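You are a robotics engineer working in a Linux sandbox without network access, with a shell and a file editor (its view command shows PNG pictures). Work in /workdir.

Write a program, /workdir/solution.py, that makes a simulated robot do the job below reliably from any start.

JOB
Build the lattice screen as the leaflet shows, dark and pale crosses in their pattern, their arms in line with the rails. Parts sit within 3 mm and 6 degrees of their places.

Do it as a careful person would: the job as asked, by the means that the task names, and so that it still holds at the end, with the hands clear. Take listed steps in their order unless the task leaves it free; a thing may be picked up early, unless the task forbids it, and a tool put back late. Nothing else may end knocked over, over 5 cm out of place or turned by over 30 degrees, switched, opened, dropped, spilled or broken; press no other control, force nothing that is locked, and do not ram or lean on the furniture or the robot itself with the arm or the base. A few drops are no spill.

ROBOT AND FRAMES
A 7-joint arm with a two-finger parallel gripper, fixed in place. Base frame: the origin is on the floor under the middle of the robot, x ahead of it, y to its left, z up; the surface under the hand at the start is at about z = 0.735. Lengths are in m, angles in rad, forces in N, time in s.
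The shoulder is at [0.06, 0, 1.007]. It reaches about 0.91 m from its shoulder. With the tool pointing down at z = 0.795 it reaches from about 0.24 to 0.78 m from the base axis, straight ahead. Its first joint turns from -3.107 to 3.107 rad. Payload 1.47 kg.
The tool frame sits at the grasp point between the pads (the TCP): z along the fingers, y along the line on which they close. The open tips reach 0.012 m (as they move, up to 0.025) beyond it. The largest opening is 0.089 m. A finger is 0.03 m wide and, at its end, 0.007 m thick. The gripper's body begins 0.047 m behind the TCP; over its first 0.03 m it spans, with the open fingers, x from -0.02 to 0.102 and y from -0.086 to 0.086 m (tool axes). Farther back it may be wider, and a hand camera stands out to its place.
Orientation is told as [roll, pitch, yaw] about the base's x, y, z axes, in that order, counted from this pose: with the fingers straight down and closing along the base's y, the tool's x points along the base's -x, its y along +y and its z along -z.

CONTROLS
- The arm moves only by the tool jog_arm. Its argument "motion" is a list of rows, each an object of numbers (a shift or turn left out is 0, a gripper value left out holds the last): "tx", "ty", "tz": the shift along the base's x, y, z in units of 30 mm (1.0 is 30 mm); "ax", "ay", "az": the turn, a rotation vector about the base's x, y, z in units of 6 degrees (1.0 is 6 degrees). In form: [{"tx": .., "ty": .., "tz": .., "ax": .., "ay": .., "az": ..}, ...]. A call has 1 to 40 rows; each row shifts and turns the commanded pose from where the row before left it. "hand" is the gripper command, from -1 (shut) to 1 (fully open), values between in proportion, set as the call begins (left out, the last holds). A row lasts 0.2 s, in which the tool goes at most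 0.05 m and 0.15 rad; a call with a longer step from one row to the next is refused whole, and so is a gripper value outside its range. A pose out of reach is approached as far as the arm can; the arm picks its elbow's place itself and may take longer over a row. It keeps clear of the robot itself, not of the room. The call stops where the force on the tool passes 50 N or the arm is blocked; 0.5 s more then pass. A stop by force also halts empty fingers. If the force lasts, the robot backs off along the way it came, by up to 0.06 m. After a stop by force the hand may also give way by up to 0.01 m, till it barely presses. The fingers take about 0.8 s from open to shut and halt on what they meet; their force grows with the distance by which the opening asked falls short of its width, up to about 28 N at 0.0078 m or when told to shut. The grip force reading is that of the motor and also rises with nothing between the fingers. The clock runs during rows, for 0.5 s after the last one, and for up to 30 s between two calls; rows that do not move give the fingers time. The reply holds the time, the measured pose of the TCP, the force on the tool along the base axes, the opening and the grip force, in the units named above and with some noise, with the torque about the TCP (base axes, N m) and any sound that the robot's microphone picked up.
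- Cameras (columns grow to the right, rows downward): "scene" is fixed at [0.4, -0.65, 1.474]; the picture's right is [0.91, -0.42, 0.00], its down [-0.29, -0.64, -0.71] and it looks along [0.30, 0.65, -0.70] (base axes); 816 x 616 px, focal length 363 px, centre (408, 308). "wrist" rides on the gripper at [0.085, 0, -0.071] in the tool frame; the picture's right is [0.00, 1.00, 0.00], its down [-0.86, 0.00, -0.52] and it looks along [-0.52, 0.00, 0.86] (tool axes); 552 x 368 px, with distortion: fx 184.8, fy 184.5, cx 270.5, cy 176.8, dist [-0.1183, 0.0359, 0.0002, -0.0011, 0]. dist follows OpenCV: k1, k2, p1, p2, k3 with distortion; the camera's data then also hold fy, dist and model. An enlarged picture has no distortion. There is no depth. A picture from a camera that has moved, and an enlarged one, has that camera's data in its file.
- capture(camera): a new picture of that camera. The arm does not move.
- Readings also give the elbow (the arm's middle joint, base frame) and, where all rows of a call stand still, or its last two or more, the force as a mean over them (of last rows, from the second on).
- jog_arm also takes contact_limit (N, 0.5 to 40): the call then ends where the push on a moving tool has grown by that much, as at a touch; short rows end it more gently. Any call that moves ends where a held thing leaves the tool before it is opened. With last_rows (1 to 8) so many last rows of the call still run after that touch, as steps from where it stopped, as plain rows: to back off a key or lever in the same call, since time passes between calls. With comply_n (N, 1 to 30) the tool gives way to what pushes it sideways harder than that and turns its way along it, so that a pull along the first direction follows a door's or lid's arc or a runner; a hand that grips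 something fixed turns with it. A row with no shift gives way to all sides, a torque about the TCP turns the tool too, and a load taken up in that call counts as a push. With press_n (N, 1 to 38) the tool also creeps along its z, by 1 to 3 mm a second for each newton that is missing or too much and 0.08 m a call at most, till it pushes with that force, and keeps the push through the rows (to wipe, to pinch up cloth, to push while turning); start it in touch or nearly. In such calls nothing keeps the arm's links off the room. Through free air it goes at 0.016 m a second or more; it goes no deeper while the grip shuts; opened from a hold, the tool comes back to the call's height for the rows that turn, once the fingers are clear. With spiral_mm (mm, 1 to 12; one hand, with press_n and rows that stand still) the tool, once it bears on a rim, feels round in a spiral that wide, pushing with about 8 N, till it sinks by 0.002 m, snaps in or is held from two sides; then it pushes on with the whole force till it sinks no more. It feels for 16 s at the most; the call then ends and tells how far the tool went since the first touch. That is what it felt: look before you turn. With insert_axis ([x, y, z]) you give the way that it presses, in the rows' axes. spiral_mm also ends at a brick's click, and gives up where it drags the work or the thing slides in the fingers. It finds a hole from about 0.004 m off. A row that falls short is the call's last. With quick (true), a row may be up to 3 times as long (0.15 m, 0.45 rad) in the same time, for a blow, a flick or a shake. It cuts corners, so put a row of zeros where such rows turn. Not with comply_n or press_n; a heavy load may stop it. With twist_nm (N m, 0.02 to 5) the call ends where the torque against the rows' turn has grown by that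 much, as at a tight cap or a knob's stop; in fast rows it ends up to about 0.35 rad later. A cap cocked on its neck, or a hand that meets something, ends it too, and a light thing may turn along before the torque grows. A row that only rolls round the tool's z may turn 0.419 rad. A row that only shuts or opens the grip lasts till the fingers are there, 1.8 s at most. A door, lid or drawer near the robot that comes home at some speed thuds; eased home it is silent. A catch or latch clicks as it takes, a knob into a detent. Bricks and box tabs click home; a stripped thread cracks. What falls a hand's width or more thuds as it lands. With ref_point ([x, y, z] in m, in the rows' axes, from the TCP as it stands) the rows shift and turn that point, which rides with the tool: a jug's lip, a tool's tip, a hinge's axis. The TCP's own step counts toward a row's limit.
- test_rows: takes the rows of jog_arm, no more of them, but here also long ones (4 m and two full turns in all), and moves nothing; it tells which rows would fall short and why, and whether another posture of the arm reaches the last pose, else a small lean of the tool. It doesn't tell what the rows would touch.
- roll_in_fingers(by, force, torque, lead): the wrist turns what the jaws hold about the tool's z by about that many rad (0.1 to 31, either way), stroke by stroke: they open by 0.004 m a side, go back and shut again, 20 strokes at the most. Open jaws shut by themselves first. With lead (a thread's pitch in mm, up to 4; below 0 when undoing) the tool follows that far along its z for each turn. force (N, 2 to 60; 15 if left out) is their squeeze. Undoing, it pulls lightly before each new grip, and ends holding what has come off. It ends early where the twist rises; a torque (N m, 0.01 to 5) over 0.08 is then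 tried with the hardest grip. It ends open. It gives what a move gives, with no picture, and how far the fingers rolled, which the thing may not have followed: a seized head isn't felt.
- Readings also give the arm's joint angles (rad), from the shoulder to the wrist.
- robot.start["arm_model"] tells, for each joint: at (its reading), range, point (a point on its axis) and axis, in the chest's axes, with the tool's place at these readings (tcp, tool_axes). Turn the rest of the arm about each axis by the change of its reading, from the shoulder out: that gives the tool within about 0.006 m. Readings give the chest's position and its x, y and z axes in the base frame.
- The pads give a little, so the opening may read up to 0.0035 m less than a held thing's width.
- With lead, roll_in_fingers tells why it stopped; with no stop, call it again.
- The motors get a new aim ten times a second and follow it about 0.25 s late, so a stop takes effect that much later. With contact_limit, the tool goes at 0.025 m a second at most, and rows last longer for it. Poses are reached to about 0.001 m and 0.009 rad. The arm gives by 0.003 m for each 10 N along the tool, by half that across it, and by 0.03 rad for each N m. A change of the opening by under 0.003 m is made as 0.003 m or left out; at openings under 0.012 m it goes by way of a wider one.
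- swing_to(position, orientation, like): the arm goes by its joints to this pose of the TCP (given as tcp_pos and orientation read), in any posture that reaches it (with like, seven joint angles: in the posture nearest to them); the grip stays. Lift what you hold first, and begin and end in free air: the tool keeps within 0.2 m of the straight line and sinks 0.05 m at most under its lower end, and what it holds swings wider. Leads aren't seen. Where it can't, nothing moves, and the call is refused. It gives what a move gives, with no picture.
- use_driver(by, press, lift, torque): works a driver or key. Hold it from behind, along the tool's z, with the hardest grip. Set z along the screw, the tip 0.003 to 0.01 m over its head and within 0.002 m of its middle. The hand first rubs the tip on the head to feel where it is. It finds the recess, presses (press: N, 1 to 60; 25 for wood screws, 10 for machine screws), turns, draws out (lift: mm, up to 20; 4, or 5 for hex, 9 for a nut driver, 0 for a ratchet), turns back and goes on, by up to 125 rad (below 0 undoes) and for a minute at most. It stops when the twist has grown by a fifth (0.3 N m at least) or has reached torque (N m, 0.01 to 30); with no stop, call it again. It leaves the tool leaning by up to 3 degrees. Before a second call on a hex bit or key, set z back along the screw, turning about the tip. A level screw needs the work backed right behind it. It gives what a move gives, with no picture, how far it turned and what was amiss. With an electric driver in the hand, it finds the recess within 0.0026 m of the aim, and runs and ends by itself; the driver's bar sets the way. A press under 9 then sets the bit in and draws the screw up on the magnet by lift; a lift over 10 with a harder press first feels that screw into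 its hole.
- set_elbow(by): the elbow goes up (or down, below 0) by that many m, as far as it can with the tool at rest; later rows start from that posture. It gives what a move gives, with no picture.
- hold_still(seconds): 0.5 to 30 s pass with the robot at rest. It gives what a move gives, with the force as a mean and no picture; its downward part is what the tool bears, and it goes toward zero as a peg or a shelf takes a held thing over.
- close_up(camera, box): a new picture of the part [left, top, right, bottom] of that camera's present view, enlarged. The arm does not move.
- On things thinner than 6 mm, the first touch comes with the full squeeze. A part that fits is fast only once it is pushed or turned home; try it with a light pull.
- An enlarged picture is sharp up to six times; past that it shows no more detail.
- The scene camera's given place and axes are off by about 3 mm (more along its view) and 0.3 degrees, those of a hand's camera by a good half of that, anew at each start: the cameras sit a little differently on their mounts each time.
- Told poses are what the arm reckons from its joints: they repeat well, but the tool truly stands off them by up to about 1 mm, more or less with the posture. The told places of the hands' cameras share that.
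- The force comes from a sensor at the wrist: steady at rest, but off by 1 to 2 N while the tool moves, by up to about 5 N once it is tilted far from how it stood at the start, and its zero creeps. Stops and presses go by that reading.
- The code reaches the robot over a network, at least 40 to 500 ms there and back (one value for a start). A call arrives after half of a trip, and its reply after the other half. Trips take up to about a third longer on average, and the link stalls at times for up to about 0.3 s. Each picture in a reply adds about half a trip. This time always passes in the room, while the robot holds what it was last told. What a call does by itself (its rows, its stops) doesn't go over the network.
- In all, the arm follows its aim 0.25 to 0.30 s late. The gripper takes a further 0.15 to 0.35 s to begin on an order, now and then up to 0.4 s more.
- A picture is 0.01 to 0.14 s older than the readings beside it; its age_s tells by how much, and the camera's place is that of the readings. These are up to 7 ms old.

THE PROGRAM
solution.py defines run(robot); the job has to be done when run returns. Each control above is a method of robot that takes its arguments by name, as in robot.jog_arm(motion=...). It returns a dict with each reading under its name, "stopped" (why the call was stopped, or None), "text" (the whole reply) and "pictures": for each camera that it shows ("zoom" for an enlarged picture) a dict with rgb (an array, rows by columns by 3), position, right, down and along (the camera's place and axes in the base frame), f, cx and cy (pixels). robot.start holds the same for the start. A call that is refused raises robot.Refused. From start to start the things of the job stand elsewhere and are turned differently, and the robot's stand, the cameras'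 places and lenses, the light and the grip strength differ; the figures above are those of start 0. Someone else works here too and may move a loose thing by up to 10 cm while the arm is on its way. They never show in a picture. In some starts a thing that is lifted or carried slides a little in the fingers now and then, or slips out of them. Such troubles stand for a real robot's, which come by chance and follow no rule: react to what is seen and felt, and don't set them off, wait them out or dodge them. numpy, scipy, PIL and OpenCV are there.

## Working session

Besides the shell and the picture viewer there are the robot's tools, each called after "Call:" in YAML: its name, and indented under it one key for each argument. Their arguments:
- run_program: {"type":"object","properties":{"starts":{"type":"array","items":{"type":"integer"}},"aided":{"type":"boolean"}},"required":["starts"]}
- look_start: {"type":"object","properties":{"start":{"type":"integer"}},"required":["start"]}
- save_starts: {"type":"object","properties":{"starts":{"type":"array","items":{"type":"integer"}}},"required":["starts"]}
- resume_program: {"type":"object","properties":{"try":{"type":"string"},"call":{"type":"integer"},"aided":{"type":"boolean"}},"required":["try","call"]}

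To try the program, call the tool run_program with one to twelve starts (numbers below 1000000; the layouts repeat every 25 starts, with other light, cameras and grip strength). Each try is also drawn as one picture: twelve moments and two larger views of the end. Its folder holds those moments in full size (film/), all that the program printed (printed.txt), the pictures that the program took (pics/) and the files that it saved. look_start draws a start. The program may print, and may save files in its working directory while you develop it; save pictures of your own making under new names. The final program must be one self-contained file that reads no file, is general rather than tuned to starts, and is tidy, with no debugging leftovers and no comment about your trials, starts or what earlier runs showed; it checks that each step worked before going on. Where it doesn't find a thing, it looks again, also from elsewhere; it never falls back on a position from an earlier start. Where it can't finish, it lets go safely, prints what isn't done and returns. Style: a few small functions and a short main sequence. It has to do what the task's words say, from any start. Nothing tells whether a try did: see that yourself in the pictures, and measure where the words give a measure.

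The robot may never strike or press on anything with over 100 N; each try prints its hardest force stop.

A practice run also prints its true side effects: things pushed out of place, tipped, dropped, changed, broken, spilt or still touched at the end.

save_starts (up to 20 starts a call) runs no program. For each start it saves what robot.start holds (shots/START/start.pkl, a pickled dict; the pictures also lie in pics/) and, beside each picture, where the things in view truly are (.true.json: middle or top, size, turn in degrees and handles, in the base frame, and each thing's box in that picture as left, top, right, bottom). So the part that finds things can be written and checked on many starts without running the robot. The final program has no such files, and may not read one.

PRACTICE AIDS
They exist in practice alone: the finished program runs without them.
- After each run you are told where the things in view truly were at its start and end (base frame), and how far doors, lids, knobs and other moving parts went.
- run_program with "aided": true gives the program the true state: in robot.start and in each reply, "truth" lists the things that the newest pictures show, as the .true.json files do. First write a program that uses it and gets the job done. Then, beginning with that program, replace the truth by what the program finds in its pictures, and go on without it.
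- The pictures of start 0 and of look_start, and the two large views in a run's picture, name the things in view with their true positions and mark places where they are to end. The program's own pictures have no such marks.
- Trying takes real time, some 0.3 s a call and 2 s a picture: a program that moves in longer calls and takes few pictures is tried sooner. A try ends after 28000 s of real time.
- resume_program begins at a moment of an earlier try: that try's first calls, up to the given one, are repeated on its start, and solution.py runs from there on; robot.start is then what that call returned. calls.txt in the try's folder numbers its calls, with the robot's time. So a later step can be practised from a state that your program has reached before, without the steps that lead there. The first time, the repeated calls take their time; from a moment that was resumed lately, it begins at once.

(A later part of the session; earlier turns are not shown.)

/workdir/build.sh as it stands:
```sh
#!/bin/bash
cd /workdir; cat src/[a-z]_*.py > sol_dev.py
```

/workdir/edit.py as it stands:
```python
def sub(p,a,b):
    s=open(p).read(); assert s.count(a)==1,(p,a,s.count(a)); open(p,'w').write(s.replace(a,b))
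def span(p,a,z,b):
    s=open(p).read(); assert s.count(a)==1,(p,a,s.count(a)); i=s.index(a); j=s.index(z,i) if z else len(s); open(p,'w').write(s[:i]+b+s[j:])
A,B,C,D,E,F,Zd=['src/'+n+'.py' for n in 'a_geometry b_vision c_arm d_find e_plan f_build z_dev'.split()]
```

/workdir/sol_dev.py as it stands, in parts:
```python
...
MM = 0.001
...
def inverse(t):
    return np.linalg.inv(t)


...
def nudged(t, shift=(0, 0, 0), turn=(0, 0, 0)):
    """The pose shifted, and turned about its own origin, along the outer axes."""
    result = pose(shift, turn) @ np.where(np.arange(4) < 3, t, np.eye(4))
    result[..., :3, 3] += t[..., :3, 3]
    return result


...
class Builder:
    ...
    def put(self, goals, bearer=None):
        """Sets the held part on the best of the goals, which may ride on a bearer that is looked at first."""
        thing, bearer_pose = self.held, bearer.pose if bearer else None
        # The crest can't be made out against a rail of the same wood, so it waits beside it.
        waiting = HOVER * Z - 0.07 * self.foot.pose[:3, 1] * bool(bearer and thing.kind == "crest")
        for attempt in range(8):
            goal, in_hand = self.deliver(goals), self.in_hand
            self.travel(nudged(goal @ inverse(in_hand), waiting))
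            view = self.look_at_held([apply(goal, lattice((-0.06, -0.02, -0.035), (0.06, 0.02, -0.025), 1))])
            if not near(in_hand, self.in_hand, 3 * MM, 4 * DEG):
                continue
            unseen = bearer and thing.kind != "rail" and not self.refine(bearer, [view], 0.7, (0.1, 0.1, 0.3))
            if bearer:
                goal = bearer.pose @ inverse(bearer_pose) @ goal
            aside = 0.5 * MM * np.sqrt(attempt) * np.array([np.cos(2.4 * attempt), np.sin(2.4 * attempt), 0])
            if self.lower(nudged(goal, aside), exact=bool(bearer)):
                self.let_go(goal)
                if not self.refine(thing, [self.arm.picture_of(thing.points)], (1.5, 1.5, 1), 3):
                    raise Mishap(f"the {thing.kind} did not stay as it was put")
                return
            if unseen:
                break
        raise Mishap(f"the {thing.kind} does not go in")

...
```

Call:
run_program:
  starts: [51,52,53,54,55,57]

```text
start 51: the program ran to its end; ended at 1181 s after 619 calls; force stops 0; side effects: none; picture: runs/016_start51/film.png
truly, at the start (base frame, m): dark turned cross middle [0.231, 0.449, 0.778], turned -111.0 degrees; pale turned cross middle [0.498, 0.178, 0.778], turned -9.0 degrees; pale turned cross middle [0.383, 0.414, 0.778], turned -170.0 degrees; dark turned cross middle [0.288, 0.385, 0.778], turned -40.0 degrees; lattice rail middle [0.284, 0.666, 0.753], turned -45.0 degrees; pale turned cross middle [0.358, 0.358, 0.778], turned 107.0 degrees; dark turned cross middle [0.107, 0.597, 0.778], turned 94.0 degrees; dark turned cross middle [0.138, 0.68, 0.778], turned -153.0 degrees; pale turned cross middle [0.421, 0.291, 0.778], turned -41.0 degrees; lattice rail middle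 [0.327, 0.765, 0.753], turned 126.0 degrees; dark turned cross middle [0.245, 0.641, 0.778], turned -42.0 degrees; pale turned cross middle [0.638, 0.098, 0.778], turned 66.0 degrees; pale turned cross middle [0.463, 0.316, 0.778], turned -70.0 degrees; dark turned cross middle [0.155, 0.547, 0.778], turned 117.0 degrees; lattice rail middle [0.659, 0.291, 0.753], turned -45.0 degrees; arched crest middle [0.817, 0.329, 0.768], turned -81.0 degrees
truly, at the end (base frame, m): dark turned cross middle [0.525, 0.426, 0.804], turned -45.0 degrees; pale turned cross middle [0.418, 0.533, 0.874], turned -45.0 degrees; pale turned cross middle [0.454, 0.497, 0.804], turned 135.0 degrees; dark turned cross middle [0.419, 0.532, 0.804], turned -45.0 degrees; lattice rail middle [0.471, 0.479, 0.909], turned -45.0 degrees; pale turned cross middle [0.489, 0.461, 0.804], turned 135.0 degrees; dark turned cross middle [0.489, 0.462, 0.874], turned 135.0 degrees; dark turned cross middle [0.454, 0.497, 0.874], turned 135.0 degrees; pale turned cross middle [0.489, 0.462, 0.944], turned -45.0 degrees; lattice rail middle [0.472, 0.479, 0.979], turned 135.0 degrees; dark turned cross middle [0.418, 0.533, 0.944], turned -45.0 degrees; pale turned cross middle [0.524, 0.426, 0.874], turned 135.0 degrees; pale turned cross middle [0.454, 0.497, 0.944], turned -45.0 degrees; dark turned cross middle [0.524, 0.427, 0.944], turned 135.0 degrees; lattice rail middle [0.471, 0.479, 0.839], turned -45.0 degrees; arched crest middle [0.472, 0.479, 1.004], turned -45.0 degrees
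The screen is built.

start 52: the program ran to its end; ended at 1076 s after 653 calls; force stops 0; side effects: none; picture: runs/016_start52/film.png
truly, at the start (base frame, m): dark turned cross middle [0.133, 0.552, 0.761], turned 136.0 degrees; pale turned cross middle [0.235, 0.277, 0.778], turned 67.0 degrees; pale turned cross middle [0.539, 0.055, 0.778], turned 137.0 degrees; dark turned cross middle [-0.051, 0.565, 0.745], turned -126.0 degrees; lattice rail middle [0.178, 0.56, 0.753], turned -45.0 degrees; pale turned cross middle [0.32, 0.212, 0.778], turned 23.0 degrees; dark turned cross middle [-0.01, 0.477, 0.778], turned 173.0 degrees; dark turned cross middle [0.303, 0.276, 0.778], turned -118.0 degrees; pale turned cross middle [0.436, 0.154, 0.778], turned -13.0 degrees; lattice rail middle [0.266, 0.667, 0.753], turned 23.0 degrees; dark turned cross middle [0.211, 0.343, 0.778], turned -118.0 degrees; pale turned cross middle [0.581, 0.084, 0.778], turned -169.0 degrees; pale turned cross middle [0.768, 0.137, 0.745], turned 75.0 degrees; dark turned cross middle [0.055, 0.574, 0.778], turned -151.0 degrees; lattice rail middle [0.553, 0.185, 0.753], turned -45.0 degrees; arched crest middle [0.456, 0.4, 0.768], turned 155.0 degrees
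truly, at the end (base frame, m): dark turned cross middle [0.348, 0.391, 0.874], turned -45.0 degrees; pale turned cross middle [0.312, 0.426, 0.874], turned 135.0 degrees; pale turned cross middle [0.348, 0.391, 0.944], turned 135.0 degrees; dark turned cross middle [0.419, 0.32, 0.944], turned 135.0 degrees; lattice rail middle [0.365, 0.373, 0.839], turned -45.0 degrees; pale turned cross middle [0.348, 0.391, 0.804], turned -45.0 degrees; dark turned cross middle [0.312, 0.426, 0.944], turned 135.0 degrees; dark turned cross middle [0.312, 0.426, 0.804], turned -44.0 degrees; pale turned cross middle [0.383, 0.355, 0.804], turned -45.0 degrees; lattice rail middle [0.366, 0.373, 0.979], turned -45.0 degrees; dark turned cross middle [0.419, 0.32, 0.804], turned -45.0 degrees; pale turned cross middle [0.419, 0.32, 0.874], turned 135.0 degrees; pale turned cross middle [0.383, 0.355, 0.944], turned -44.0 degrees; dark turned cross middle [0.383, 0.356, 0.874], turned 135.0 degrees; lattice rail middle [0.366, 0.373, 0.909], turned -45.0 degrees; arched crest middle [0.365, 0.373, 1.004], turned 135.0 degrees
The screen is built.

start 53: the program ran to its end; ended at 1091 s after 661 calls; force stops 0; side effects: none; picture: runs/016_start53/film.png
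truly, at the start (base frame, m): dark turned cross middle [0.071, 0.541, 0.778], turned 144.0 degrees; pale turned cross middle [0.341, 0.26, 0.778], turned -103.0 degrees; pale turned cross middle [0.337, 0.389, 0.778], turned -148.0 degrees; dark turned cross middle [-0.014, 0.643, 0.778], turned -16.0 degrees; lattice rail middle [0.128, 0.767, 0.753], turned -56.0 degrees; pale turned cross middle [0.308, 0.339, 0.778], turned 133.0 degrees; dark turned cross middle [0.222, 0.632, 0.778], turned 138.0 degrees; dark turned cross middle [0.166, 0.537, 0.778], turned 77.0 degrees; pale turned cross middle [0.134, 0.467, 0.778], turned 148.0 degrees; lattice rail middle [0.228, 0.751, 0.753], turned -45.0 degrees; dark turned cross middle [0.03, 0.723, 0.778], turned 175.0 degrees; pale turned cross middle [0.726, 0.376, 0.778], turned 2.0 degrees; pale turned cross middle [0.521, 0.19, 0.778], turned 99.0 degrees; dark turned cross middle [0.064, 0.633, 0.761], turned -56.0 degrees; lattice rail middle [0.554, 0.284, 0.753], turned -53.0 degrees; arched crest middle [0.552, 0.422, 0.772], turned 44.0 degrees
truly, at the end (base frame, m): dark turned cross middle [0.383, 0.497, 0.874], turned 135.0 degrees; pale turned cross middle [0.312, 0.567, 0.874], turned -44.0 degrees; pale turned cross middle [0.348, 0.532, 0.804], turned 135.0 degrees; dark turned cross middle [0.348, 0.532, 0.874], turned -45.0 degrees; lattice rail middle [0.366, 0.515, 0.909], turned -45.0 degrees; pale turned cross middle [0.383, 0.497, 0.804], turned 135.0 degrees; dark turned cross middle [0.312, 0.567, 0.804], turned 135.0 degrees; dark turned cross middle [0.419, 0.461, 0.804], turned 135.0 degrees; pale turned cross middle [0.419, 0.462, 0.874], turned 135.0 degrees; lattice rail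 middle [0.366, 0.515, 0.979], turned -45.0 degrees; dark turned cross middle [0.312, 0.567, 0.944], turned 135.0 degrees; pale turned cross middle [0.384, 0.497, 0.944], turned 135.0 degrees; pale turned cross middle [0.348, 0.532, 0.944], turned 136.0 degrees; dark turned cross middle [0.419, 0.462, 0.944], turned -45.0 degrees; lattice rail middle [0.366, 0.514, 0.839], turned -45.0 degrees; arched crest middle [0.366, 0.515, 1.004], turned -45.0 degrees
The screen is built.

start 54: the program ran to its end; ended at 1067 s after 654 calls; force stops 0; side effects: none; picture: runs/016_start54/film.png
truly, at the start (base frame, m): dark turned cross middle [0.254, 0.4, 0.778], turned 96.0 degrees; pale turned cross middle [0.368, 0.233, 0.778], turned -178.0 degrees; pale turned cross middle [0.286, 0.352, 0.778], turned -147.0 degrees; dark turned cross middle [0.109, 0.602, 0.778], turned 81.0 degrees; lattice rail middle [0.213, 0.666, 0.753], turned -45.0 degrees; pale turned cross middle [0.445, 0.273, 0.778], turned -99.0 degrees; dark turned cross middle [0.054, 0.541, 0.778], turned 4.0 degrees; dark turned cross middle [0.209, 0.588, 0.778], turned 19.0 degrees; pale turned cross middle [0.602, 0.162, 0.778], turned 50.0 degrees; lattice rail middle [0.3, 0.793, 0.753], turned -97.0 degrees; dark turned cross middle [0.296, 0.429, 0.778], turned -34.0 degrees; pale turned cross middle [0.409, 0.343, 0.778], turned -175.0 degrees; pale turned cross middle [0.548, 0.079, 0.778], turned 18.0 degrees; dark turned cross middle [0.184, 0.435, 0.778], turned -13.0 degrees; lattice rail middle [0.62, 0.27, 0.753], turned 125.0 degrees; arched crest middle [0.608, 0.433, 0.768], turned 129.0 degrees
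truly, at the end (base frame, m): dark turned cross middle [0.347, 0.533, 0.944], turned 135.0 degrees; pale turned cross middle [0.454, 0.427, 0.874], turned 135.0 degrees; pale turned cross middle [0.383, 0.498, 0.944], turned 135.0 degrees; dark turned cross middle [0.383, 0.497, 0.874], turned 135.0 degrees; lattice rail middle [0.401, 0.479, 0.839], turned -45.0 degrees; pale turned cross middle [0.419, 0.461, 0.804], turned -45.0 degrees; dark turned cross middle [0.419, 0.462, 0.874], turned -45.0 degrees; dark turned cross middle [0.348, 0.532, 0.804], turned -44.0 degrees; pale turned cross middle [0.419, 0.462, 0.944], turned 135.0 degrees; lattice rail middle [0.401, 0.48, 0.979], turned -45.0 degrees; dark turned cross middle [0.454, 0.427, 0.944], turned -45.0 degrees; pale turned cross middle [0.383, 0.497, 0.804], turned 135.0 degrees; pale turned cross middle [0.348, 0.533, 0.874], turned -45.0 degrees; dark turned cross middle [0.454, 0.426, 0.804], turned -44.0 degrees; lattice rail middle [0.401, 0.48, 0.909], turned 135.0 degrees; arched crest middle [0.401, 0.48, 1.004], turned 135.0 degrees
The screen is built.

start 55: the program ran to its end; ended at 1210 s after 719 calls; force stops 0; side effects: none; picture: runs/016_start55/film.png
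truly, at the start (base frame, m): dark turned cross middle [0.322, 0.277, 0.778], turned 95.0 degrees; pale turned cross middle [0.34, 0.179, 0.778], turned -120.0 degrees; pale turned cross middle [0.265, 0.315, 0.778], turned -5.0 degrees; dark turned cross middle [-0.077, 0.559, 0.745], turned -165.0 degrees; lattice rail middle [0.178, 0.56, 0.753], turned -45.0 degrees; pale turned cross middle [0.737, 0.2, 0.778], turned -107.0 degrees; dark turned cross middle [0.001, 0.47, 0.778], turned 144.0 degrees; dark turned cross middle [0.28, 0.207, 0.778], turned -25.0 degrees; pale turned cross middle [0.395, 0.221, 0.778], turned 138.0 degrees; lattice rail middle [0.224, 0.67, 0.753], turned 1.0 degrees; dark turned cross middle [0.179, 0.482, 0.778], turned -95.0 degrees; pale turned cross middle [0.598, -0.021, 0.745], turned 180.0 degrees; pale turned cross middle [0.45, 0.009, 0.778], turned 161.0 degrees; dark turned cross middle [0.032, 0.565, 0.754], turned -143.0 degrees; lattice rail middle [0.57, 0.16, 0.753], turned -34.0 degrees; arched crest middle [0.687, 0.279, 0.768], turned 24.0 degrees
truly, at the end (base frame, m): dark turned cross middle [0.313, 0.426, 0.804], turned 135.0 degrees; pale turned cross middle [0.314, 0.426, 0.874], turned -44.0 degrees; pale turned cross middle [0.348, 0.39, 0.804], turned -45.0 degrees; dark turned cross middle [0.42, 0.319, 0.944], turned 135.0 degrees; lattice rail middle [0.366, 0.373, 0.839], turned -45.0 degrees; pale turned cross middle [0.349, 0.39, 0.944], turned -45.0 degrees; dark turned cross middle [0.349, 0.39, 0.874], turned 135.0 degrees; dark turned cross middle [0.419, 0.32, 0.804], turned -45.0 degrees; pale turned cross middle [0.383, 0.355, 0.804], turned 135.0 degrees; lattice rail middle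 [0.367, 0.372, 0.979], turned -45.0 degrees; dark turned cross middle [0.384, 0.355, 0.874], turned -45.0 degrees; pale turned cross middle [0.384, 0.354, 0.944], turned -45.0 degrees; pale turned cross middle [0.419, 0.319, 0.874], turned 135.0 degrees; dark turned cross middle [0.314, 0.425, 0.944], turned 135.0 degrees; lattice rail middle [0.367, 0.372, 0.909], turned -45.0 degrees; arched crest middle [0.368, 0.372, 1.004], turned -45.0 degrees
The screen is built.

start 57: the program ran to its end; ended at 986 s after 613 calls; force stops 0; side effects: none; picture: runs/016_start57/film.png
truly, at the start (base frame, m): dark turned cross middle [0.2, 0.439, 0.778], turned -109.0 degrees; pale turned cross middle [0.362, 0.397, 0.778], turned 15.0 degrees; pale turned cross middle [0.334, 0.309, 0.778], turned -26.0 degrees; dark turned cross middle [0.175, 0.542, 0.778], turned -8.0 degrees; lattice rail middle [0.213, 0.666, 0.753], turned -45.0 degrees; pale turned cross middle [0.608, 0.146, 0.778], turned -148.0 degrees; dark turned cross middle [0.19, 0.615, 0.778], turned 47.0 degrees; dark turned cross middle [0.051, 0.585, 0.778], turned -73.0 degrees; pale turned cross middle [0.423, 0.311, 0.778], turned 161.0 degrees; lattice rail middle [0.262, 0.76, 0.753], turned 127.0 degrees; dark turned cross middle [0.284, 0.352, 0.778], turned 159.0 degrees; pale turned cross middle [0.523, 0.115, 0.778], turned 13.0 degrees; pale turned cross middle [0.557, 0.272, 0.761], turned 125.0 degrees; dark turned cross middle [0.261, 0.473, 0.778], turned 1.0 degrees; lattice rail middle [0.588, 0.291, 0.753], turned -45.0 degrees; arched crest middle [0.746, 0.347, 0.768], turned -2.0 degrees
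truly, at the end (base frame, m): dark turned cross middle [0.418, 0.461, 0.874], turned -44.0 degrees; pale turned cross middle [0.383, 0.497, 0.804], turned -45.0 degrees; pale turned cross middle [0.348, 0.532, 0.874], turned -45.0 degrees; dark turned cross middle [0.383, 0.497, 0.874], turned -45.0 degrees; lattice rail middle [0.401, 0.479, 0.839], turned -45.0 degrees; pale turned cross middle [0.419, 0.462, 0.944], turned 135.0 degrees; dark turned cross middle [0.454, 0.426, 0.804], turned 135.0 degrees; dark turned cross middle [0.454, 0.427, 0.944], turned -45.0 degrees; pale turned cross middle [0.418, 0.461, 0.804], turned 135.0 degrees; lattice rail middle [0.401, 0.479, 0.979], turned 135.0 degrees; dark turned cross middle [0.348, 0.532, 0.944], turned 134.0 degrees; pale turned cross middle [0.383, 0.497, 0.944], turned -46.0 degrees; pale turned cross middle [0.454, 0.426, 0.874], turned 135.0 degrees; dark turned cross middle [0.348, 0.532, 0.804], turned -45.0 degrees; lattice rail middle [0.401, 0.479, 0.909], turned -45.0 degrees; arched crest middle [0.401, 0.479, 1.004], turned -45.0 degrees
The screen is built.
```

```bash
cd /workdir; cat > summ.sh <<'EOF'
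#!/bin/bash
for d in runs/$1_start*; do echo "== $d picks $(grep -c PICK $d/log.txt) slid $(grep -c SLID $d/log.txt) unseen $(grep INSPECT $d/log.txt | grep -c False) caught $(grep lowered $d/log.txt | awk '{gsub(/[][]/,""); if ($NF>2.5) n++} END {print n+0}')"; grep -E "MISHAP|OFF COURSE|BUG" $d/log.txt | cut -c1-300; grep -E "MISFIT finial" $d/log.txt | tail -2 | cut -d' ' -f3-5 | tr '\n' ';'; grep MISFIT $d/log.txt | sed 's/dark //' | awk '{if($4>a)a=$4; if($5>b)b=$5} END {print " worst",a,b}'; done
EOF
chmod +x summ.sh; ./summ.sh 016; ./summ.sh 015 | grep -v MISHAP
```

```text
== runs/016_start51 picks 21 slid 2 unseen 0 caught 2
finial 0.6 0.3;finial 0.6 0.2; worst 0.9 1.0
== runs/016_start52 picks 22 slid 1 unseen 0 caught 2
finial 0.8 0.2;finial 0.6 0.0; worst 0.9 0.9
== runs/016_start53 picks 23 slid 1 unseen 0 caught 3
finial 0.7 0.0;finial 0.3 0.5; worst 0.9 1.3
== runs/016_start54 picks 22 slid 2 unseen 0 caught 4
finial 0.8 0.1;finial 0.5 0.3; worst 1.1 1.6
== runs/016_start55 picks 24 slid 0 unseen 1 caught 3
finial 0.5 0.6;finial 0.3 0.1; worst 1.0 2.0
== runs/016_start57 picks 21 slid 0 unseen 0 caught 1
finial 0.4 0.0;finial 0.2 0.3; worst 0.8 1.3
== runs/015_start10 picks 18 slid 0 unseen 0 caught 3
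 worst 0.9 0.9
== runs/015_start25 picks 23 slid 0 unseen 0 caught 1
finial 0.3 0.3;finial 0.4 0.1; worst 1.0 1.3
== runs/015_start31 picks 21 slid 1 unseen 0 caught 2
finial 0.7 0.2;finial 0.6 0.3; worst 1.1 1.0
== runs/015_start33 picks 26 slid 3 unseen 0 caught 1
finial 0.8 0.3;finial 0.5 0.5; worst 0.9 1.1
== runs/015_start34 picks 23 slid 1 unseen 0 caught 3
finial 0.5 0.2;finial 0.7 0.0; worst 1.2 1.1
== runs/015_start36 picks 20 slid 3 unseen 0 caught 4
finial 0.1 0.4;finial 0.5 0.1; worst 1.0 14.8
```

View /workdir/runs/016_start55/film.png

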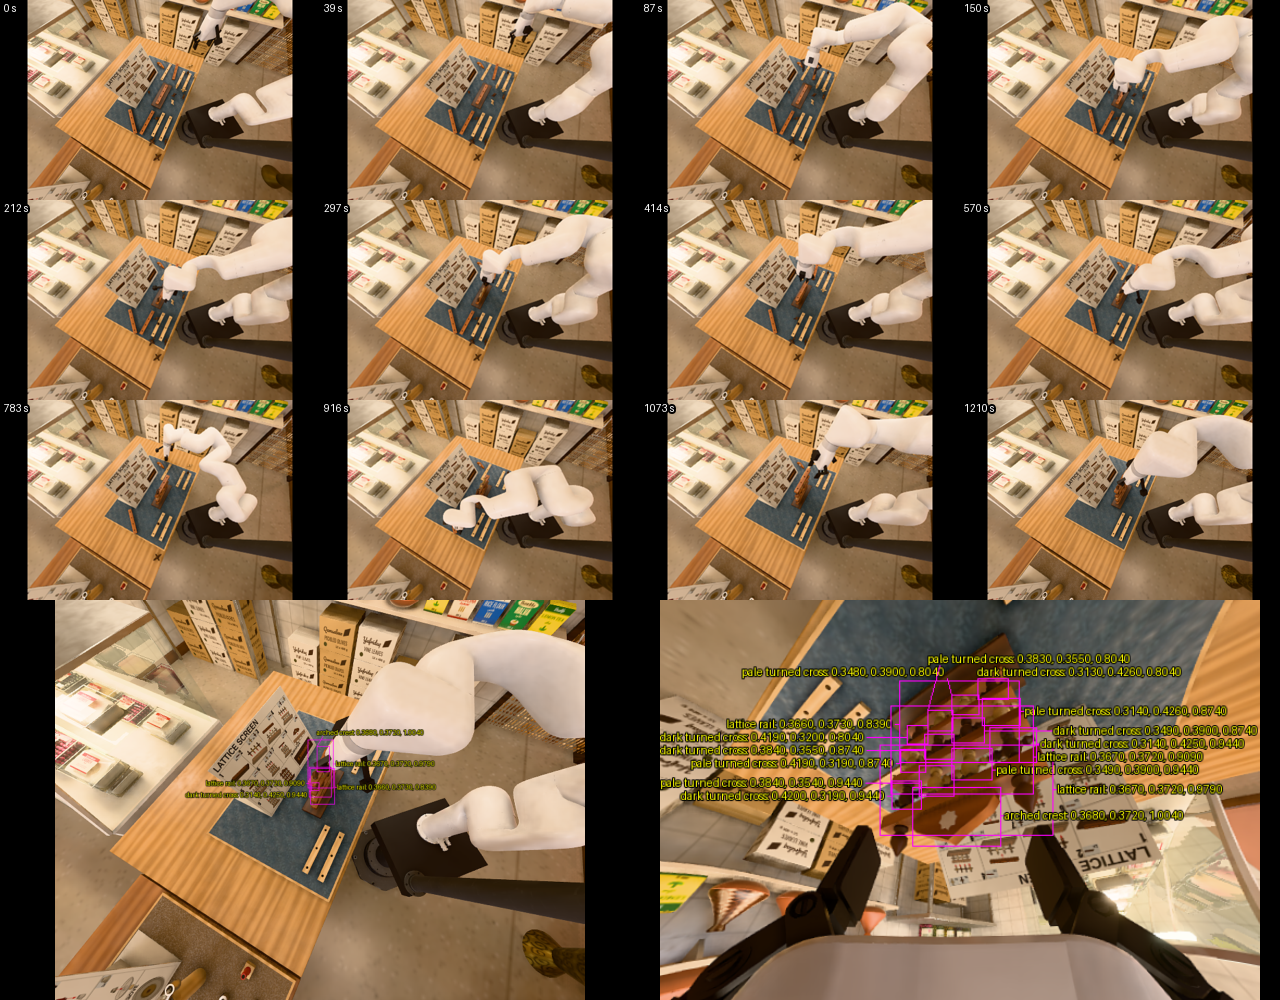

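```bash
cd /workdir; ls runs/016_start55 | grep -v "^fit" ; ls runs/016_start55/film | head -40; grep -E "^[0-9]+ foot" runs/016_start55/log.txt | cut -c1-300; grep -E "MISFIT" runs/016_start55/log.txt | cut -c1-100 | awk 'NR%1==0' | head -80
```

```text
calls.txt
film
film.png
lay001.pkl
log.txt
pics
printed.txt
solution.py
00_0s.png
01_39s.png
02_87s.png
03_150s.png
04_212s.png
05_297s.png
06_414s.png
07_570s.png
08_783s.png
09_916s.png
10_1073s.png
11_1210s.png
17 foot [[ 0.7061  0.7079  0.0157  0.366 ]  [-0.7081  0.706   0.0157  0.3722]  [ 0.0001 -0.0222  0.9998  0.7688]  [ 0.      0.      0.      1.    ]] mount [-0.11 -0.47  0.5   3.    1.19  2.45] 0.7293196586151135
77 MISFIT dark cross 1.0 0.3 [0.3129 0.4247 0.8031]
82 MISFIT cross 0.3 0.2 [0.3485 0.3897 0.8039]
86 MISFIT cross 0.5 0.1 [0.3833 0.3546 0.8036]
90 MISFIT dark cross 0.5 0.1 [0.4189 0.3197 0.8036]
91 MISFIT dark cross 0.1 0.1 [0.4191 0.3194 0.8038]
91 MISFIT cross 0.3 0.2 [0.3834 0.3547 0.8037]
91 MISFIT cross 0.3 0.4 [0.3483 0.3899 0.8037]
91 MISFIT dark cross 0.4 0.3 [0.3131 0.4254 0.8035]
94 MISFIT rail 0.5 0.2 [0.366  0.3728 0.8391]
95 MISFIT rail 0.5 0.4 [0.3663 0.3726 0.8385]
95 MISFIT dark cross 0.4 0.4 [0.4192 0.3195 0.8036]
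96 MISFIT cross 0.5 0.7 [0.3837 0.355  0.8035]
96 MISFIT cross 0.4 0.4 [0.3485 0.3903 0.8035]
96 MISFIT dark cross 0.7 0.5 [0.3133 0.4259 0.8033]
100 MISFIT cross 0.8 0.5 [0.3135 0.4256 0.8739]
105 MISFIT dark cross 0.5 0.2 [0.349  0.39   0.8734]
109 MISFIT dark cross 0.8 0.1 [0.384  0.3544 0.8732]
113 MISFIT cross 0.7 0.2 [0.4198 0.3185 0.8738]
114 MISFIT cross 0.7 0.3 [0.4196 0.3186 0.8739]
114 MISFIT dark cross 0.3 0.2 [0.3843 0.3543 0.8736]
114 MISFIT dark cross 0.3 0.3 [0.3493 0.3899 0.8736]
114 MISFIT cross 0.3 0.7 [0.3139 0.4255 0.8734]
114 MISFIT rail 0.8 1.1 [0.3668 0.3724 0.8385]
117 MISFIT rail 0.3 0.1 [0.3667 0.3725 0.9086]
118 MISFIT rail 0.1 0.4 [0.3667 0.3723 0.9084]
118 MISFIT cross 0.5 1.2 [0.4196 0.3188 0.8738]
119 MISFIT dark cross 0.5 0.1 [0.3842 0.3543 0.8737]
119 MISFIT dark cross 0.3 0.3 [0.3493 0.3901 0.8738]
119 MISFIT cross 0.2 1.2 [0.314  0.4256 0.8736]
140 MISFIT dark cross 0.6 0.2 [0.3139 0.4255 0.943 ]
144 MISFIT cross 0.6 0.2 [0.3492 0.3896 0.9438]
154 MISFIT cross 0.7 0.5 [0.3845 0.3541 0.9438]
175 MISFIT dark cross 0.8 0.1 [0.4202 0.3185 0.9434]
176 MISFIT dark cross 0.8 0.4 [0.4205 0.3187 0.9439]
176 MISFIT cross 0.8 0.4 [0.3851 0.3539 0.9438]
176 MISFIT cross 0.7 0.4 [0.3496 0.3894 0.9437]
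176 MISFIT dark cross 0.7 0.2 [0.3146 0.4253 0.9435]
176 MISFIT rail 0.7 1.0 [0.3675 0.3721 0.9087]
179 MISFIT rail 0.4 0.2 [0.3677 0.3718 0.9789]
179 MISFIT rail 0.5 0.4 [0.3678 0.3718 0.9784]
180 MISFIT dark cross 0.5 0.8 [0.4208 0.3187 0.9436]
180 MISFIT cross 0.6 0.5 [0.3852 0.3539 0.9436]
180 MISFIT cross 0.5 0.3 [0.3498 0.3894 0.9435]
180 MISFIT dark cross 0.5 0.6 [0.3148 0.4254 0.9432]
182 MISFIT crest 0.4 0.9 [0.3679 0.3716 1.0033]
185 MISFIT finial 0.6 0.0 [0.3149 0.4244 1.0013]
190 MISFIT finial 0.7 0.1 [0.4212 0.3184 1.0017]
190 MISFIT finial 0.5 0.6 [0.421  0.3182 1.0015]
190 MISFIT finial 0.3 0.1 [0.3151 0.4246 1.0013]
190 MISFIT crest 0.5 2.0 [0.368  0.3713 1.0035]
190 MISFIT dark cross 0.5 0.8 [0.4208 0.3188 0.9439]
```

```bash
cd /workdir; cat > caught.py <<'EOF'
import sys,glob,re
for d in sorted(sum((glob.glob(f'runs/{r}_start*') for r in sys.argv[1:]),[])):
    out=[];cur=None;lows=[]
    def flush(tag):
        if cur and lows and max(abs(l) for l in lows)>2.5: out.append(f"{cur}{tag}:{'/'.join(f'{l:.0f}' for l in lows)}")
    n=0
    for l in open(d+'/log.txt'):
        w=l.split()
        if len(w)<2: continue
        if w[1]=='PICK':
            flush('(off)'); cur=w[2]+('' if 'firm True' in l else '*'); lows=[]
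        elif w[1]=='lowered,': lows.append(float(re.findall(r'-?\d+\.\d*',l)[-1]))
        elif w[1]=='MISFIT' and cur:
            z=float(re.findall(r'-?\d+\.\d*',l)[-1]); flush(f'@{z:.2f}'); cur=None; lows=[]
    print(d[5:],*out)
EOF
python caught.py 014 015 016
```

```text
014_start10 rail@0.91:8/4/1
014_start25 finial(off):6/0 cross@0.80:7/0 cross@0.80:6/-0
014_start28 crest(off):3/1 cross@0.80:6/0 rail@0.91:8/8/0 crest@1.00:11/0 crest@1.00:12/5/1
014_start31 rail@0.91:8/8/-0 crest@1.00:10/3/1
014_start32 cross@0.94:8/0
014_start36 cross@0.80:6/-0
015_start10 cross@0.80:7/0 cross@0.80:6/0 cross@0.80:6/-0
015_start25 cross@0.80:6/0
015_start31 rail@0.98:7/4/-0
015_start33 cross@0.80:6/-0
015_start34 cross@0.80:6/-0 cross@0.80:6/-0 cross@0.94:8/-0
015_start36 cross@0.80:7/-0 cross@0.80:6/-0 rail@0.91:8/4/-0
016_start51 cross@0.80:6/0 cross@0.87:8/0
016_start52 cross@0.80:7/0 cross@0.80:6/0
016_start53 cross@0.80:7/0 cross@0.80:7/-0 crest@1.00:4/1
016_start54 crest(off):4/1 cross@0.80:7/0 crest@1.00:10/4/1
016_start55 cross@0.80:6/-0 cross@0.80:6/-0 cross@0.80:6/-1
016_start57 cross@0.80:6/0
```

```bash
cd /workdir; cat > /tmp/e1.py <<'EOF'
from edit import *
sub(F,'''            if bearer:
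                goal = bearer.pose @ inverse(bearer_pose) @ goal
''','''            if bearer:      # the aim leans toward the foot's plumb line, so that the pegs' play doesn't add up
                plumb = np.clip((self.foot.place - bearer.place) * (1, 1, 0), -0.35 * MM, 0.35 * MM)
                goal = nudged(bearer.pose @ inverse(bearer_pose) @ goal, plumb)
''')
EOF
python /tmp/e1.py; ./build.sh; cp sol_dev.py solution.py
```

```text
(no output)
```

Call:
run_program:
  starts: [55,56,58,59,60,61]

```text
start 55: the program ran to its end; ended at 1193 s after 703 calls; force stops 0; side effects: none; picture: runs/017_start55/film.png
truly, at the start (base frame, m): dark turned cross middle [0.322, 0.277, 0.778], turned 95.0 degrees; pale turned cross middle [0.34, 0.179, 0.778], turned -120.0 degrees; pale turned cross middle [0.265, 0.315, 0.778], turned -5.0 degrees; dark turned cross middle [-0.077, 0.559, 0.745], turned -165.0 degrees; lattice rail middle [0.178, 0.56, 0.753], turned -45.0 degrees; pale turned cross middle [0.737, 0.2, 0.778], turned -107.0 degrees; dark turned cross middle [0.001, 0.47, 0.778], turned 144.0 degrees; dark turned cross middle [0.28, 0.207, 0.778], turned -25.0 degrees; pale turned cross middle [0.395, 0.221, 0.778], turned 138.0 degrees; lattice rail middle [0.224, 0.67, 0.753], turned 1.0 degrees; dark turned cross middle [0.179, 0.482, 0.778], turned -95.0 degrees; pale turned cross middle [0.598, -0.021, 0.745], turned 180.0 degrees; pale turned cross middle [0.45, 0.009, 0.778], turned 161.0 degrees; dark turned cross middle [0.032, 0.565, 0.754], turned -143.0 degrees; lattice rail middle [0.57, 0.16, 0.753], turned -34.0 degrees; arched crest middle [0.687, 0.279, 0.768], turned 24.0 degrees
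truly, at the end (base frame, m): dark turned cross middle [0.313, 0.426, 0.804], turned 135.0 degrees; pale turned cross middle [0.419, 0.32, 0.874], turned -45.0 degrees; pale turned cross middle [0.348, 0.391, 0.804], turned -45.0 degrees; dark turned cross middle [0.419, 0.319, 0.944], turned 135.0 degrees; lattice rail middle [0.366, 0.373, 0.839], turned -45.0 degrees; pale turned cross middle [0.348, 0.39, 0.944], turned -45.0 degrees; dark turned cross middle [0.384, 0.355, 0.874], turned 136.0 degrees; dark turned cross middle [0.348, 0.39, 0.874], turned -44.0 degrees; pale turned cross middle [0.383, 0.355, 0.804], turned 136.0 degrees; lattice rail middle [0.366, 0.372, 0.979], turned -45.0 degrees; dark turned cross middle [0.419, 0.32, 0.804], turned -45.0 degrees; pale turned cross middle [0.384, 0.355, 0.944], turned -45.0 degrees; pale turned cross middle [0.313, 0.426, 0.874], turned 136.0 degrees; dark turned cross middle [0.313, 0.425, 0.944], turned 135.0 degrees; lattice rail middle [0.366, 0.373, 0.909], turned -45.0 degrees; arched crest middle [0.366, 0.372, 1.004], turned -45.0 degrees
The screen is built.

start 56: the program ran to its end; ended at 1215 s after 635 calls; force stops 0; side effects: none; picture: runs/017_start56/film.png
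truly, at the start (base frame, m): dark turned cross middle [0.515, 0.309, 0.778], turned 18.0 degrees; pale turned cross middle [0.362, 0.306, 0.778], turned 149.0 degrees; pale turned cross middle [0.462, 0.243, 0.778], turned 167.0 degrees; dark turned cross middle [0.438, 0.394, 0.778], turned -154.0 degrees; lattice rail middle [0.319, 0.631, 0.753], turned -45.0 degrees; pale turned cross middle [0.639, 0.258, 0.76], turned -36.0 degrees; dark turned cross middle [0.156, 0.656, 0.769], turned -161.0 degrees; dark turned cross middle [0.283, 0.406, 0.778], turned 41.0 degrees; pale turned cross middle [0.576, 0.19, 0.778], turned -60.0 degrees; lattice rail middle [0.358, 0.761, 0.753], turned -60.0 degrees; dark turned cross middle [0.457, 0.345, 0.778], turned -150.0 degrees; pale turned cross middle [0.356, 0.384, 0.778], turned 98.0 degrees; pale turned cross middle [0.716, 0.17, 0.778], turned 142.0 degrees; dark turned cross middle [0.194, 0.465, 0.778], turned -59.0 degrees; lattice rail middle [0.694, 0.256, 0.753], turned -45.0 degrees; arched crest middle [0.761, 0.305, 0.772], turned -139.0 degrees
truly, at the end (base frame, m): dark turned cross middle [0.454, 0.497, 0.804], turned -45.0 degrees; pale turned cross middle [0.56, 0.391, 0.874], turned 135.0 degrees; pale turned cross middle [0.525, 0.426, 0.804], turned 135.0 degrees; dark turned cross middle [0.56, 0.391, 0.804], turned 135.0 degrees; lattice rail middle [0.507, 0.444, 0.839], turned -45.0 degrees; pale turned cross middle [0.525, 0.426, 0.944], turned -44.0 degrees; dark turned cross middle [0.525, 0.426, 0.874], turned 135.0 degrees; dark turned cross middle [0.454, 0.496, 0.944], turned -45.0 degrees; pale turned cross middle [0.454, 0.497, 0.874], turned -45.0 degrees; lattice rail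 middle [0.507, 0.444, 0.979], turned -45.0 degrees; dark turned cross middle [0.489, 0.461, 0.874], turned 136.0 degrees; pale turned cross middle [0.489, 0.461, 0.804], turned 135.0 degrees; pale turned cross middle [0.489, 0.461, 0.944], turned 135.0 degrees; dark turned cross middle [0.56, 0.391, 0.944], turned -45.0 degrees; lattice rail middle [0.507, 0.444, 0.909], turned -45.0 degrees; arched crest middle [0.507, 0.443, 1.004], turned 135.0 degrees
The screen is built.

start 58: the program ran to its end; ended at 28 s after 20 calls; force stops 0; side effects: none; picture: runs/017_start58/film.png
truly, at the start (base frame, m): dark turned cross middle [0.121, 0.616, 0.778], turned 47.0 degrees; pale turned cross middle [0.299, 0.243, 0.778], turned -61.0 degrees; pale turned cross middle [0.499, 0.177, 0.778], turned -88.0 degrees; dark turned cross middle [0.22, 0.37, 0.778], turned 70.0 degrees; lattice rail middle [-0.011, 0.766, 0.753], turned -8.0 degrees; pale turned cross middle [0.387, 0.149, 0.778], turned -46.0 degrees; dark turned cross middle [-0.116, 0.741, 0.745], turned 39.0 degrees; dark turned cross middle [0.146, 0.48, 0.778], turned -121.0 degrees; pale turned cross middle [0.435, 0.219, 0.758], turned 93.0 degrees; lattice rail middle [0.186, 0.776, 0.753], turned -46.0 degrees; dark turned cross middle [0.076, 0.644, 0.778], turned -9.0 degrees; pale turned cross middle [0.145, 0.401, 0.778], turned -163.0 degrees; pale turned cross middle [0.283, 0.347, 0.778], turned 39.0 degrees; dark turned cross middle [-0.069, 0.607, 0.778], turned -96.0 degrees; lattice rail middle [0.482, 0.327, 0.753], turned -45.0 degrees; arched crest middle [0.403, 0.533, 0.768], turned 124.0 degrees
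truly, at the end (base frame, m): dark turned cross middle [0.121, 0.616, 0.778], turned 47.0 degrees; pale turned cross middle [0.299, 0.243, 0.778], turned -61.0 degrees; pale turned cross middle [0.499, 0.177, 0.778], turned -88.0 degrees; dark turned cross middle [0.22, 0.37, 0.778], turned 70.0 degrees; lattice rail middle [-0.011, 0.766, 0.753], turned -8.0 degrees; pale turned cross middle [0.387, 0.149, 0.778], turned -46.0 degrees; dark turned cross middle [-0.116, 0.741, 0.745], turned 39.0 degrees; dark turned cross middle [0.146, 0.48, 0.778], turned -121.0 degrees; pale turned cross middle [0.435, 0.219, 0.758], turned 93.0 degrees; lattice rail middle [0.186, 0.776, 0.753], turned -46.0 degrees; dark turned cross middle [0.076, 0.644, 0.778], turned -9.0 degrees; pale turned cross middle [0.145, 0.401, 0.778], turned -163.0 degrees; pale turned cross middle [0.283, 0.347, 0.778], turned 39.0 degrees; dark turned cross middle [-0.069, 0.607, 0.778], turned -96.0 degrees; lattice rail middle [0.482, 0.327, 0.753], turned -45.0 degrees; arched crest middle [0.403, 0.533, 0.768], turned 124.0 degrees
Looking again: there is no free way
Looking again: there is no free way
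Looking again: there is no free way
Looking again: there is no free way
Not done: the screen

start 59: the program ran to its end; ended at 1271 s after 708 calls; force stops 0; side effects: none; picture: runs/017_start59/film.png
truly, at the start (base frame, m): dark turned cross middle [0.439, 0.327, 0.778], turned -73.0 degrees; pale turned cross middle [0.667, 0.192, 0.778], turned -12.0 degrees; pale turned cross middle [0.526, 0.201, 0.778], turned 51.0 degrees; dark turned cross middle [0.214, 0.387, 0.778], turned 174.0 degrees; lattice rail middle [0.16, 0.727, 0.753], turned 126.0 degrees; pale turned cross middle [0.356, 0.271, 0.778], turned 66.0 degrees; dark turned cross middle [0.135, 0.653, 0.778], turned 86.0 degrees; dark turned cross middle [0.311, 0.571, 0.778], turned 48.0 degrees; pale turned cross middle [0.489, 0.27, 0.782], turned -45.0 degrees; lattice rail middle [0.278, 0.753, 0.753], turned 156.0 degrees; dark turned cross middle [0.268, 0.407, 0.778], turned 151.0 degrees; pale turned cross middle [0.561, 0.254, 0.778], turned -7.0 degrees; pale turned cross middle [0.651, 0.125, 0.778], turned -90.0 degrees; dark turned cross middle [0.339, 0.356, 0.778], turned -30.0 degrees; lattice rail middle [0.818, 0.272, 0.753], turned -104.0 degrees; arched crest middle [0.527, 0.506, 0.768], turned 119.0 degrees
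truly, at the end (base frame, m): dark turned cross middle [0.489, 0.39, 0.804], turned -45.0 degrees; pale turned cross middle [0.454, 0.426, 0.944], turned -45.0 degrees; pale turned cross middle [0.454, 0.426, 0.804], turned 135.0 degrees; dark turned cross middle [0.383, 0.496, 0.944], turned 135.0 degrees; lattice rail middle [0.436, 0.443, 0.839], turned 135.0 degrees; pale turned cross middle [0.49, 0.391, 0.874], turned 135.0 degrees; dark turned cross middle [0.454, 0.426, 0.874], turned 134.0 degrees; dark turned cross middle [0.383, 0.497, 0.804], turned -45.0 degrees; pale turned cross middle [0.419, 0.461, 0.804], turned -45.0 degrees; lattice rail middle [0.436, 0.444, 0.909], turned 135.0 degrees; dark turned cross middle [0.49, 0.39, 0.944], turned 135.0 degrees; pale turned cross middle [0.383, 0.497, 0.874], turned -45.0 degrees; pale turned cross middle [0.418, 0.461, 0.944], turned -45.0 degrees; dark turned cross middle [0.418, 0.461, 0.874], turned -45.0 degrees; lattice rail middle [0.436, 0.444, 0.979], turned -45.0 degrees; arched crest middle [0.437, 0.444, 1.004], turned 135.0 degrees
The screen is built.

start 60: the program ran to its end; ended at 1101 s after 619 calls; force stops 0; side effects: none; picture: runs/017_start60/film.png
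truly, at the start (base frame, m): dark turned cross middle [0.24, 0.481, 0.778], turned -81.0 degrees; pale turned cross middle [0.546, 0.048, 0.778], turned 39.0 degrees; pale turned cross middle [0.443, 0.085, 0.778], turned 104.0 degrees; dark turned cross middle [0.195, 0.325, 0.778], turned 170.0 degrees; lattice rail middle [0.213, 0.595, 0.753], turned -45.0 degrees; pale turned cross middle [0.312, 0.33, 0.778], turned -148.0 degrees; dark turned cross middle [0.273, 0.262, 0.778], turned -62.0 degrees; dark turned cross middle [0.336, 0.281, 0.778], turned 48.0 degrees; pale turned cross middle [0.491, 0.054, 0.778], turned 41.0 degrees; lattice rail middle [0.263, 0.645, 0.753], turned -45.0 degrees; dark turned cross middle [0.084, 0.61, 0.778], turned -98.0 degrees; pale turned cross middle [0.546, 0.191, 0.778], turned 140.0 degrees; pale turned cross middle [0.495, 0.144, 0.778], turned 143.0 degrees; dark turned cross middle [0.016, 0.554, 0.778], turned 84.0 degrees; lattice rail middle [0.588, 0.221, 0.753], turned -45.0 degrees; arched crest middle [0.653, 0.265, 0.772], turned -115.0 degrees
truly, at the end (base frame, m): dark turned cross middle [0.348, 0.461, 0.804], turned -46.0 degrees; pale turned cross middle [0.418, 0.392, 0.944], turned -45.0 degrees; pale turned cross middle [0.418, 0.391, 0.804], turned 135.0 degrees; dark turned cross middle [0.454, 0.355, 0.804], turned 135.0 degrees; lattice rail middle [0.401, 0.409, 0.839], turned -45.0 degrees; pale turned cross middle [0.454, 0.356, 0.874], turned 135.0 degrees; dark turned cross middle [0.454, 0.356, 0.944], turned -45.0 degrees; dark turned cross middle [0.347, 0.462, 0.944], turned 135.0 degrees; pale turned cross middle [0.383, 0.427, 0.944], turned -45.0 degrees; lattice rail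 middle [0.4, 0.409, 0.909], turned -45.0 degrees; dark turned cross middle [0.418, 0.391, 0.874], turned -44.0 degrees; pale turned cross middle [0.383, 0.426, 0.804], turned 135.0 degrees; pale turned cross middle [0.347, 0.462, 0.874], turned 135.0 degrees; dark turned cross middle [0.383, 0.427, 0.874], turned 135.0 degrees; lattice rail middle [0.401, 0.409, 0.979], turned -45.0 degrees; arched crest middle [0.401, 0.409, 1.004], turned -45.0 degrees
The screen is built.

start 61: the program ran to its end; ended at 1115 s after 576 calls; force stops 0; side effects: none; picture: runs/017_start61/film.png
truly, at the start (base frame, m): dark turned cross middle [0.25, 0.304, 0.778], turned -87.0 degrees; pale turned cross middle [0.401, 0.238, 0.778], turned -51.0 degrees; pale turned cross middle [0.189, 0.363, 0.778], turned -130.0 degrees; dark turned cross middle [0.012, 0.704, 0.778], turned 56.0 degrees; lattice rail middle [0.143, 0.666, 0.753], turned -45.0 degrees; pale turned cross middle [0.409, 0.148, 0.778], turned 7.0 degrees; dark turned cross middle [0.132, 0.524, 0.778], turned -143.0 degrees; dark turned cross middle [0.147, 0.467, 0.778], turned 71.0 degrees; pale turned cross middle [0.254, 0.405, 0.778], turned 10.0 degrees; lattice rail middle [0.192, 0.716, 0.753], turned -45.0 degrees; dark turned cross middle [0.12, 0.403, 0.778], turned -79.0 degrees; pale turned cross middle [0.338, 0.3, 0.778], turned -91.0 degrees; pale turned cross middle [0.451, 0.088, 0.778], turned 62.0 degrees; dark turned cross middle [-0.004, 0.519, 0.778], turned 136.0 degrees; lattice rail middle [0.547, 0.265, 0.753], turned -42.0 degrees; arched crest middle [0.641, 0.37, 0.768], turned -66.0 degrees
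truly, at the end (base frame, m): dark turned cross middle [0.313, 0.497, 0.874], turned -45.0 degrees; pale turned cross middle [0.277, 0.532, 0.874], turned -45.0 degrees; pale turned cross middle [0.313, 0.497, 0.944], turned -45.0 degrees; dark turned cross middle [0.383, 0.426, 0.944], turned 135.0 degrees; lattice rail middle [0.33, 0.479, 0.839], turned -45.0 degrees; pale turned cross middle [0.383, 0.426, 0.874], turned -45.0 degrees; dark turned cross middle [0.383, 0.426, 0.804], turned 135.0 degrees; dark turned cross middle [0.277, 0.532, 0.804], turned 135.0 degrees; pale turned cross middle [0.312, 0.497, 0.804], turned -45.0 degrees; lattice rail middle [0.33, 0.479, 0.979], turned -45.0 degrees; dark turned cross middle [0.348, 0.461, 0.874], turned -45.0 degrees; pale turned cross middle [0.348, 0.461, 0.804], turned -45.0 degrees; pale turned cross middle [0.348, 0.462, 0.944], turned 135.0 degrees; dark turned cross middle [0.277, 0.532, 0.944], turned 135.0 degrees; lattice rail middle [0.33, 0.479, 0.909], turned -45.0 degrees; arched crest middle [0.33, 0.479, 1.004], turned -45.0 degrees
The screen is built.
```

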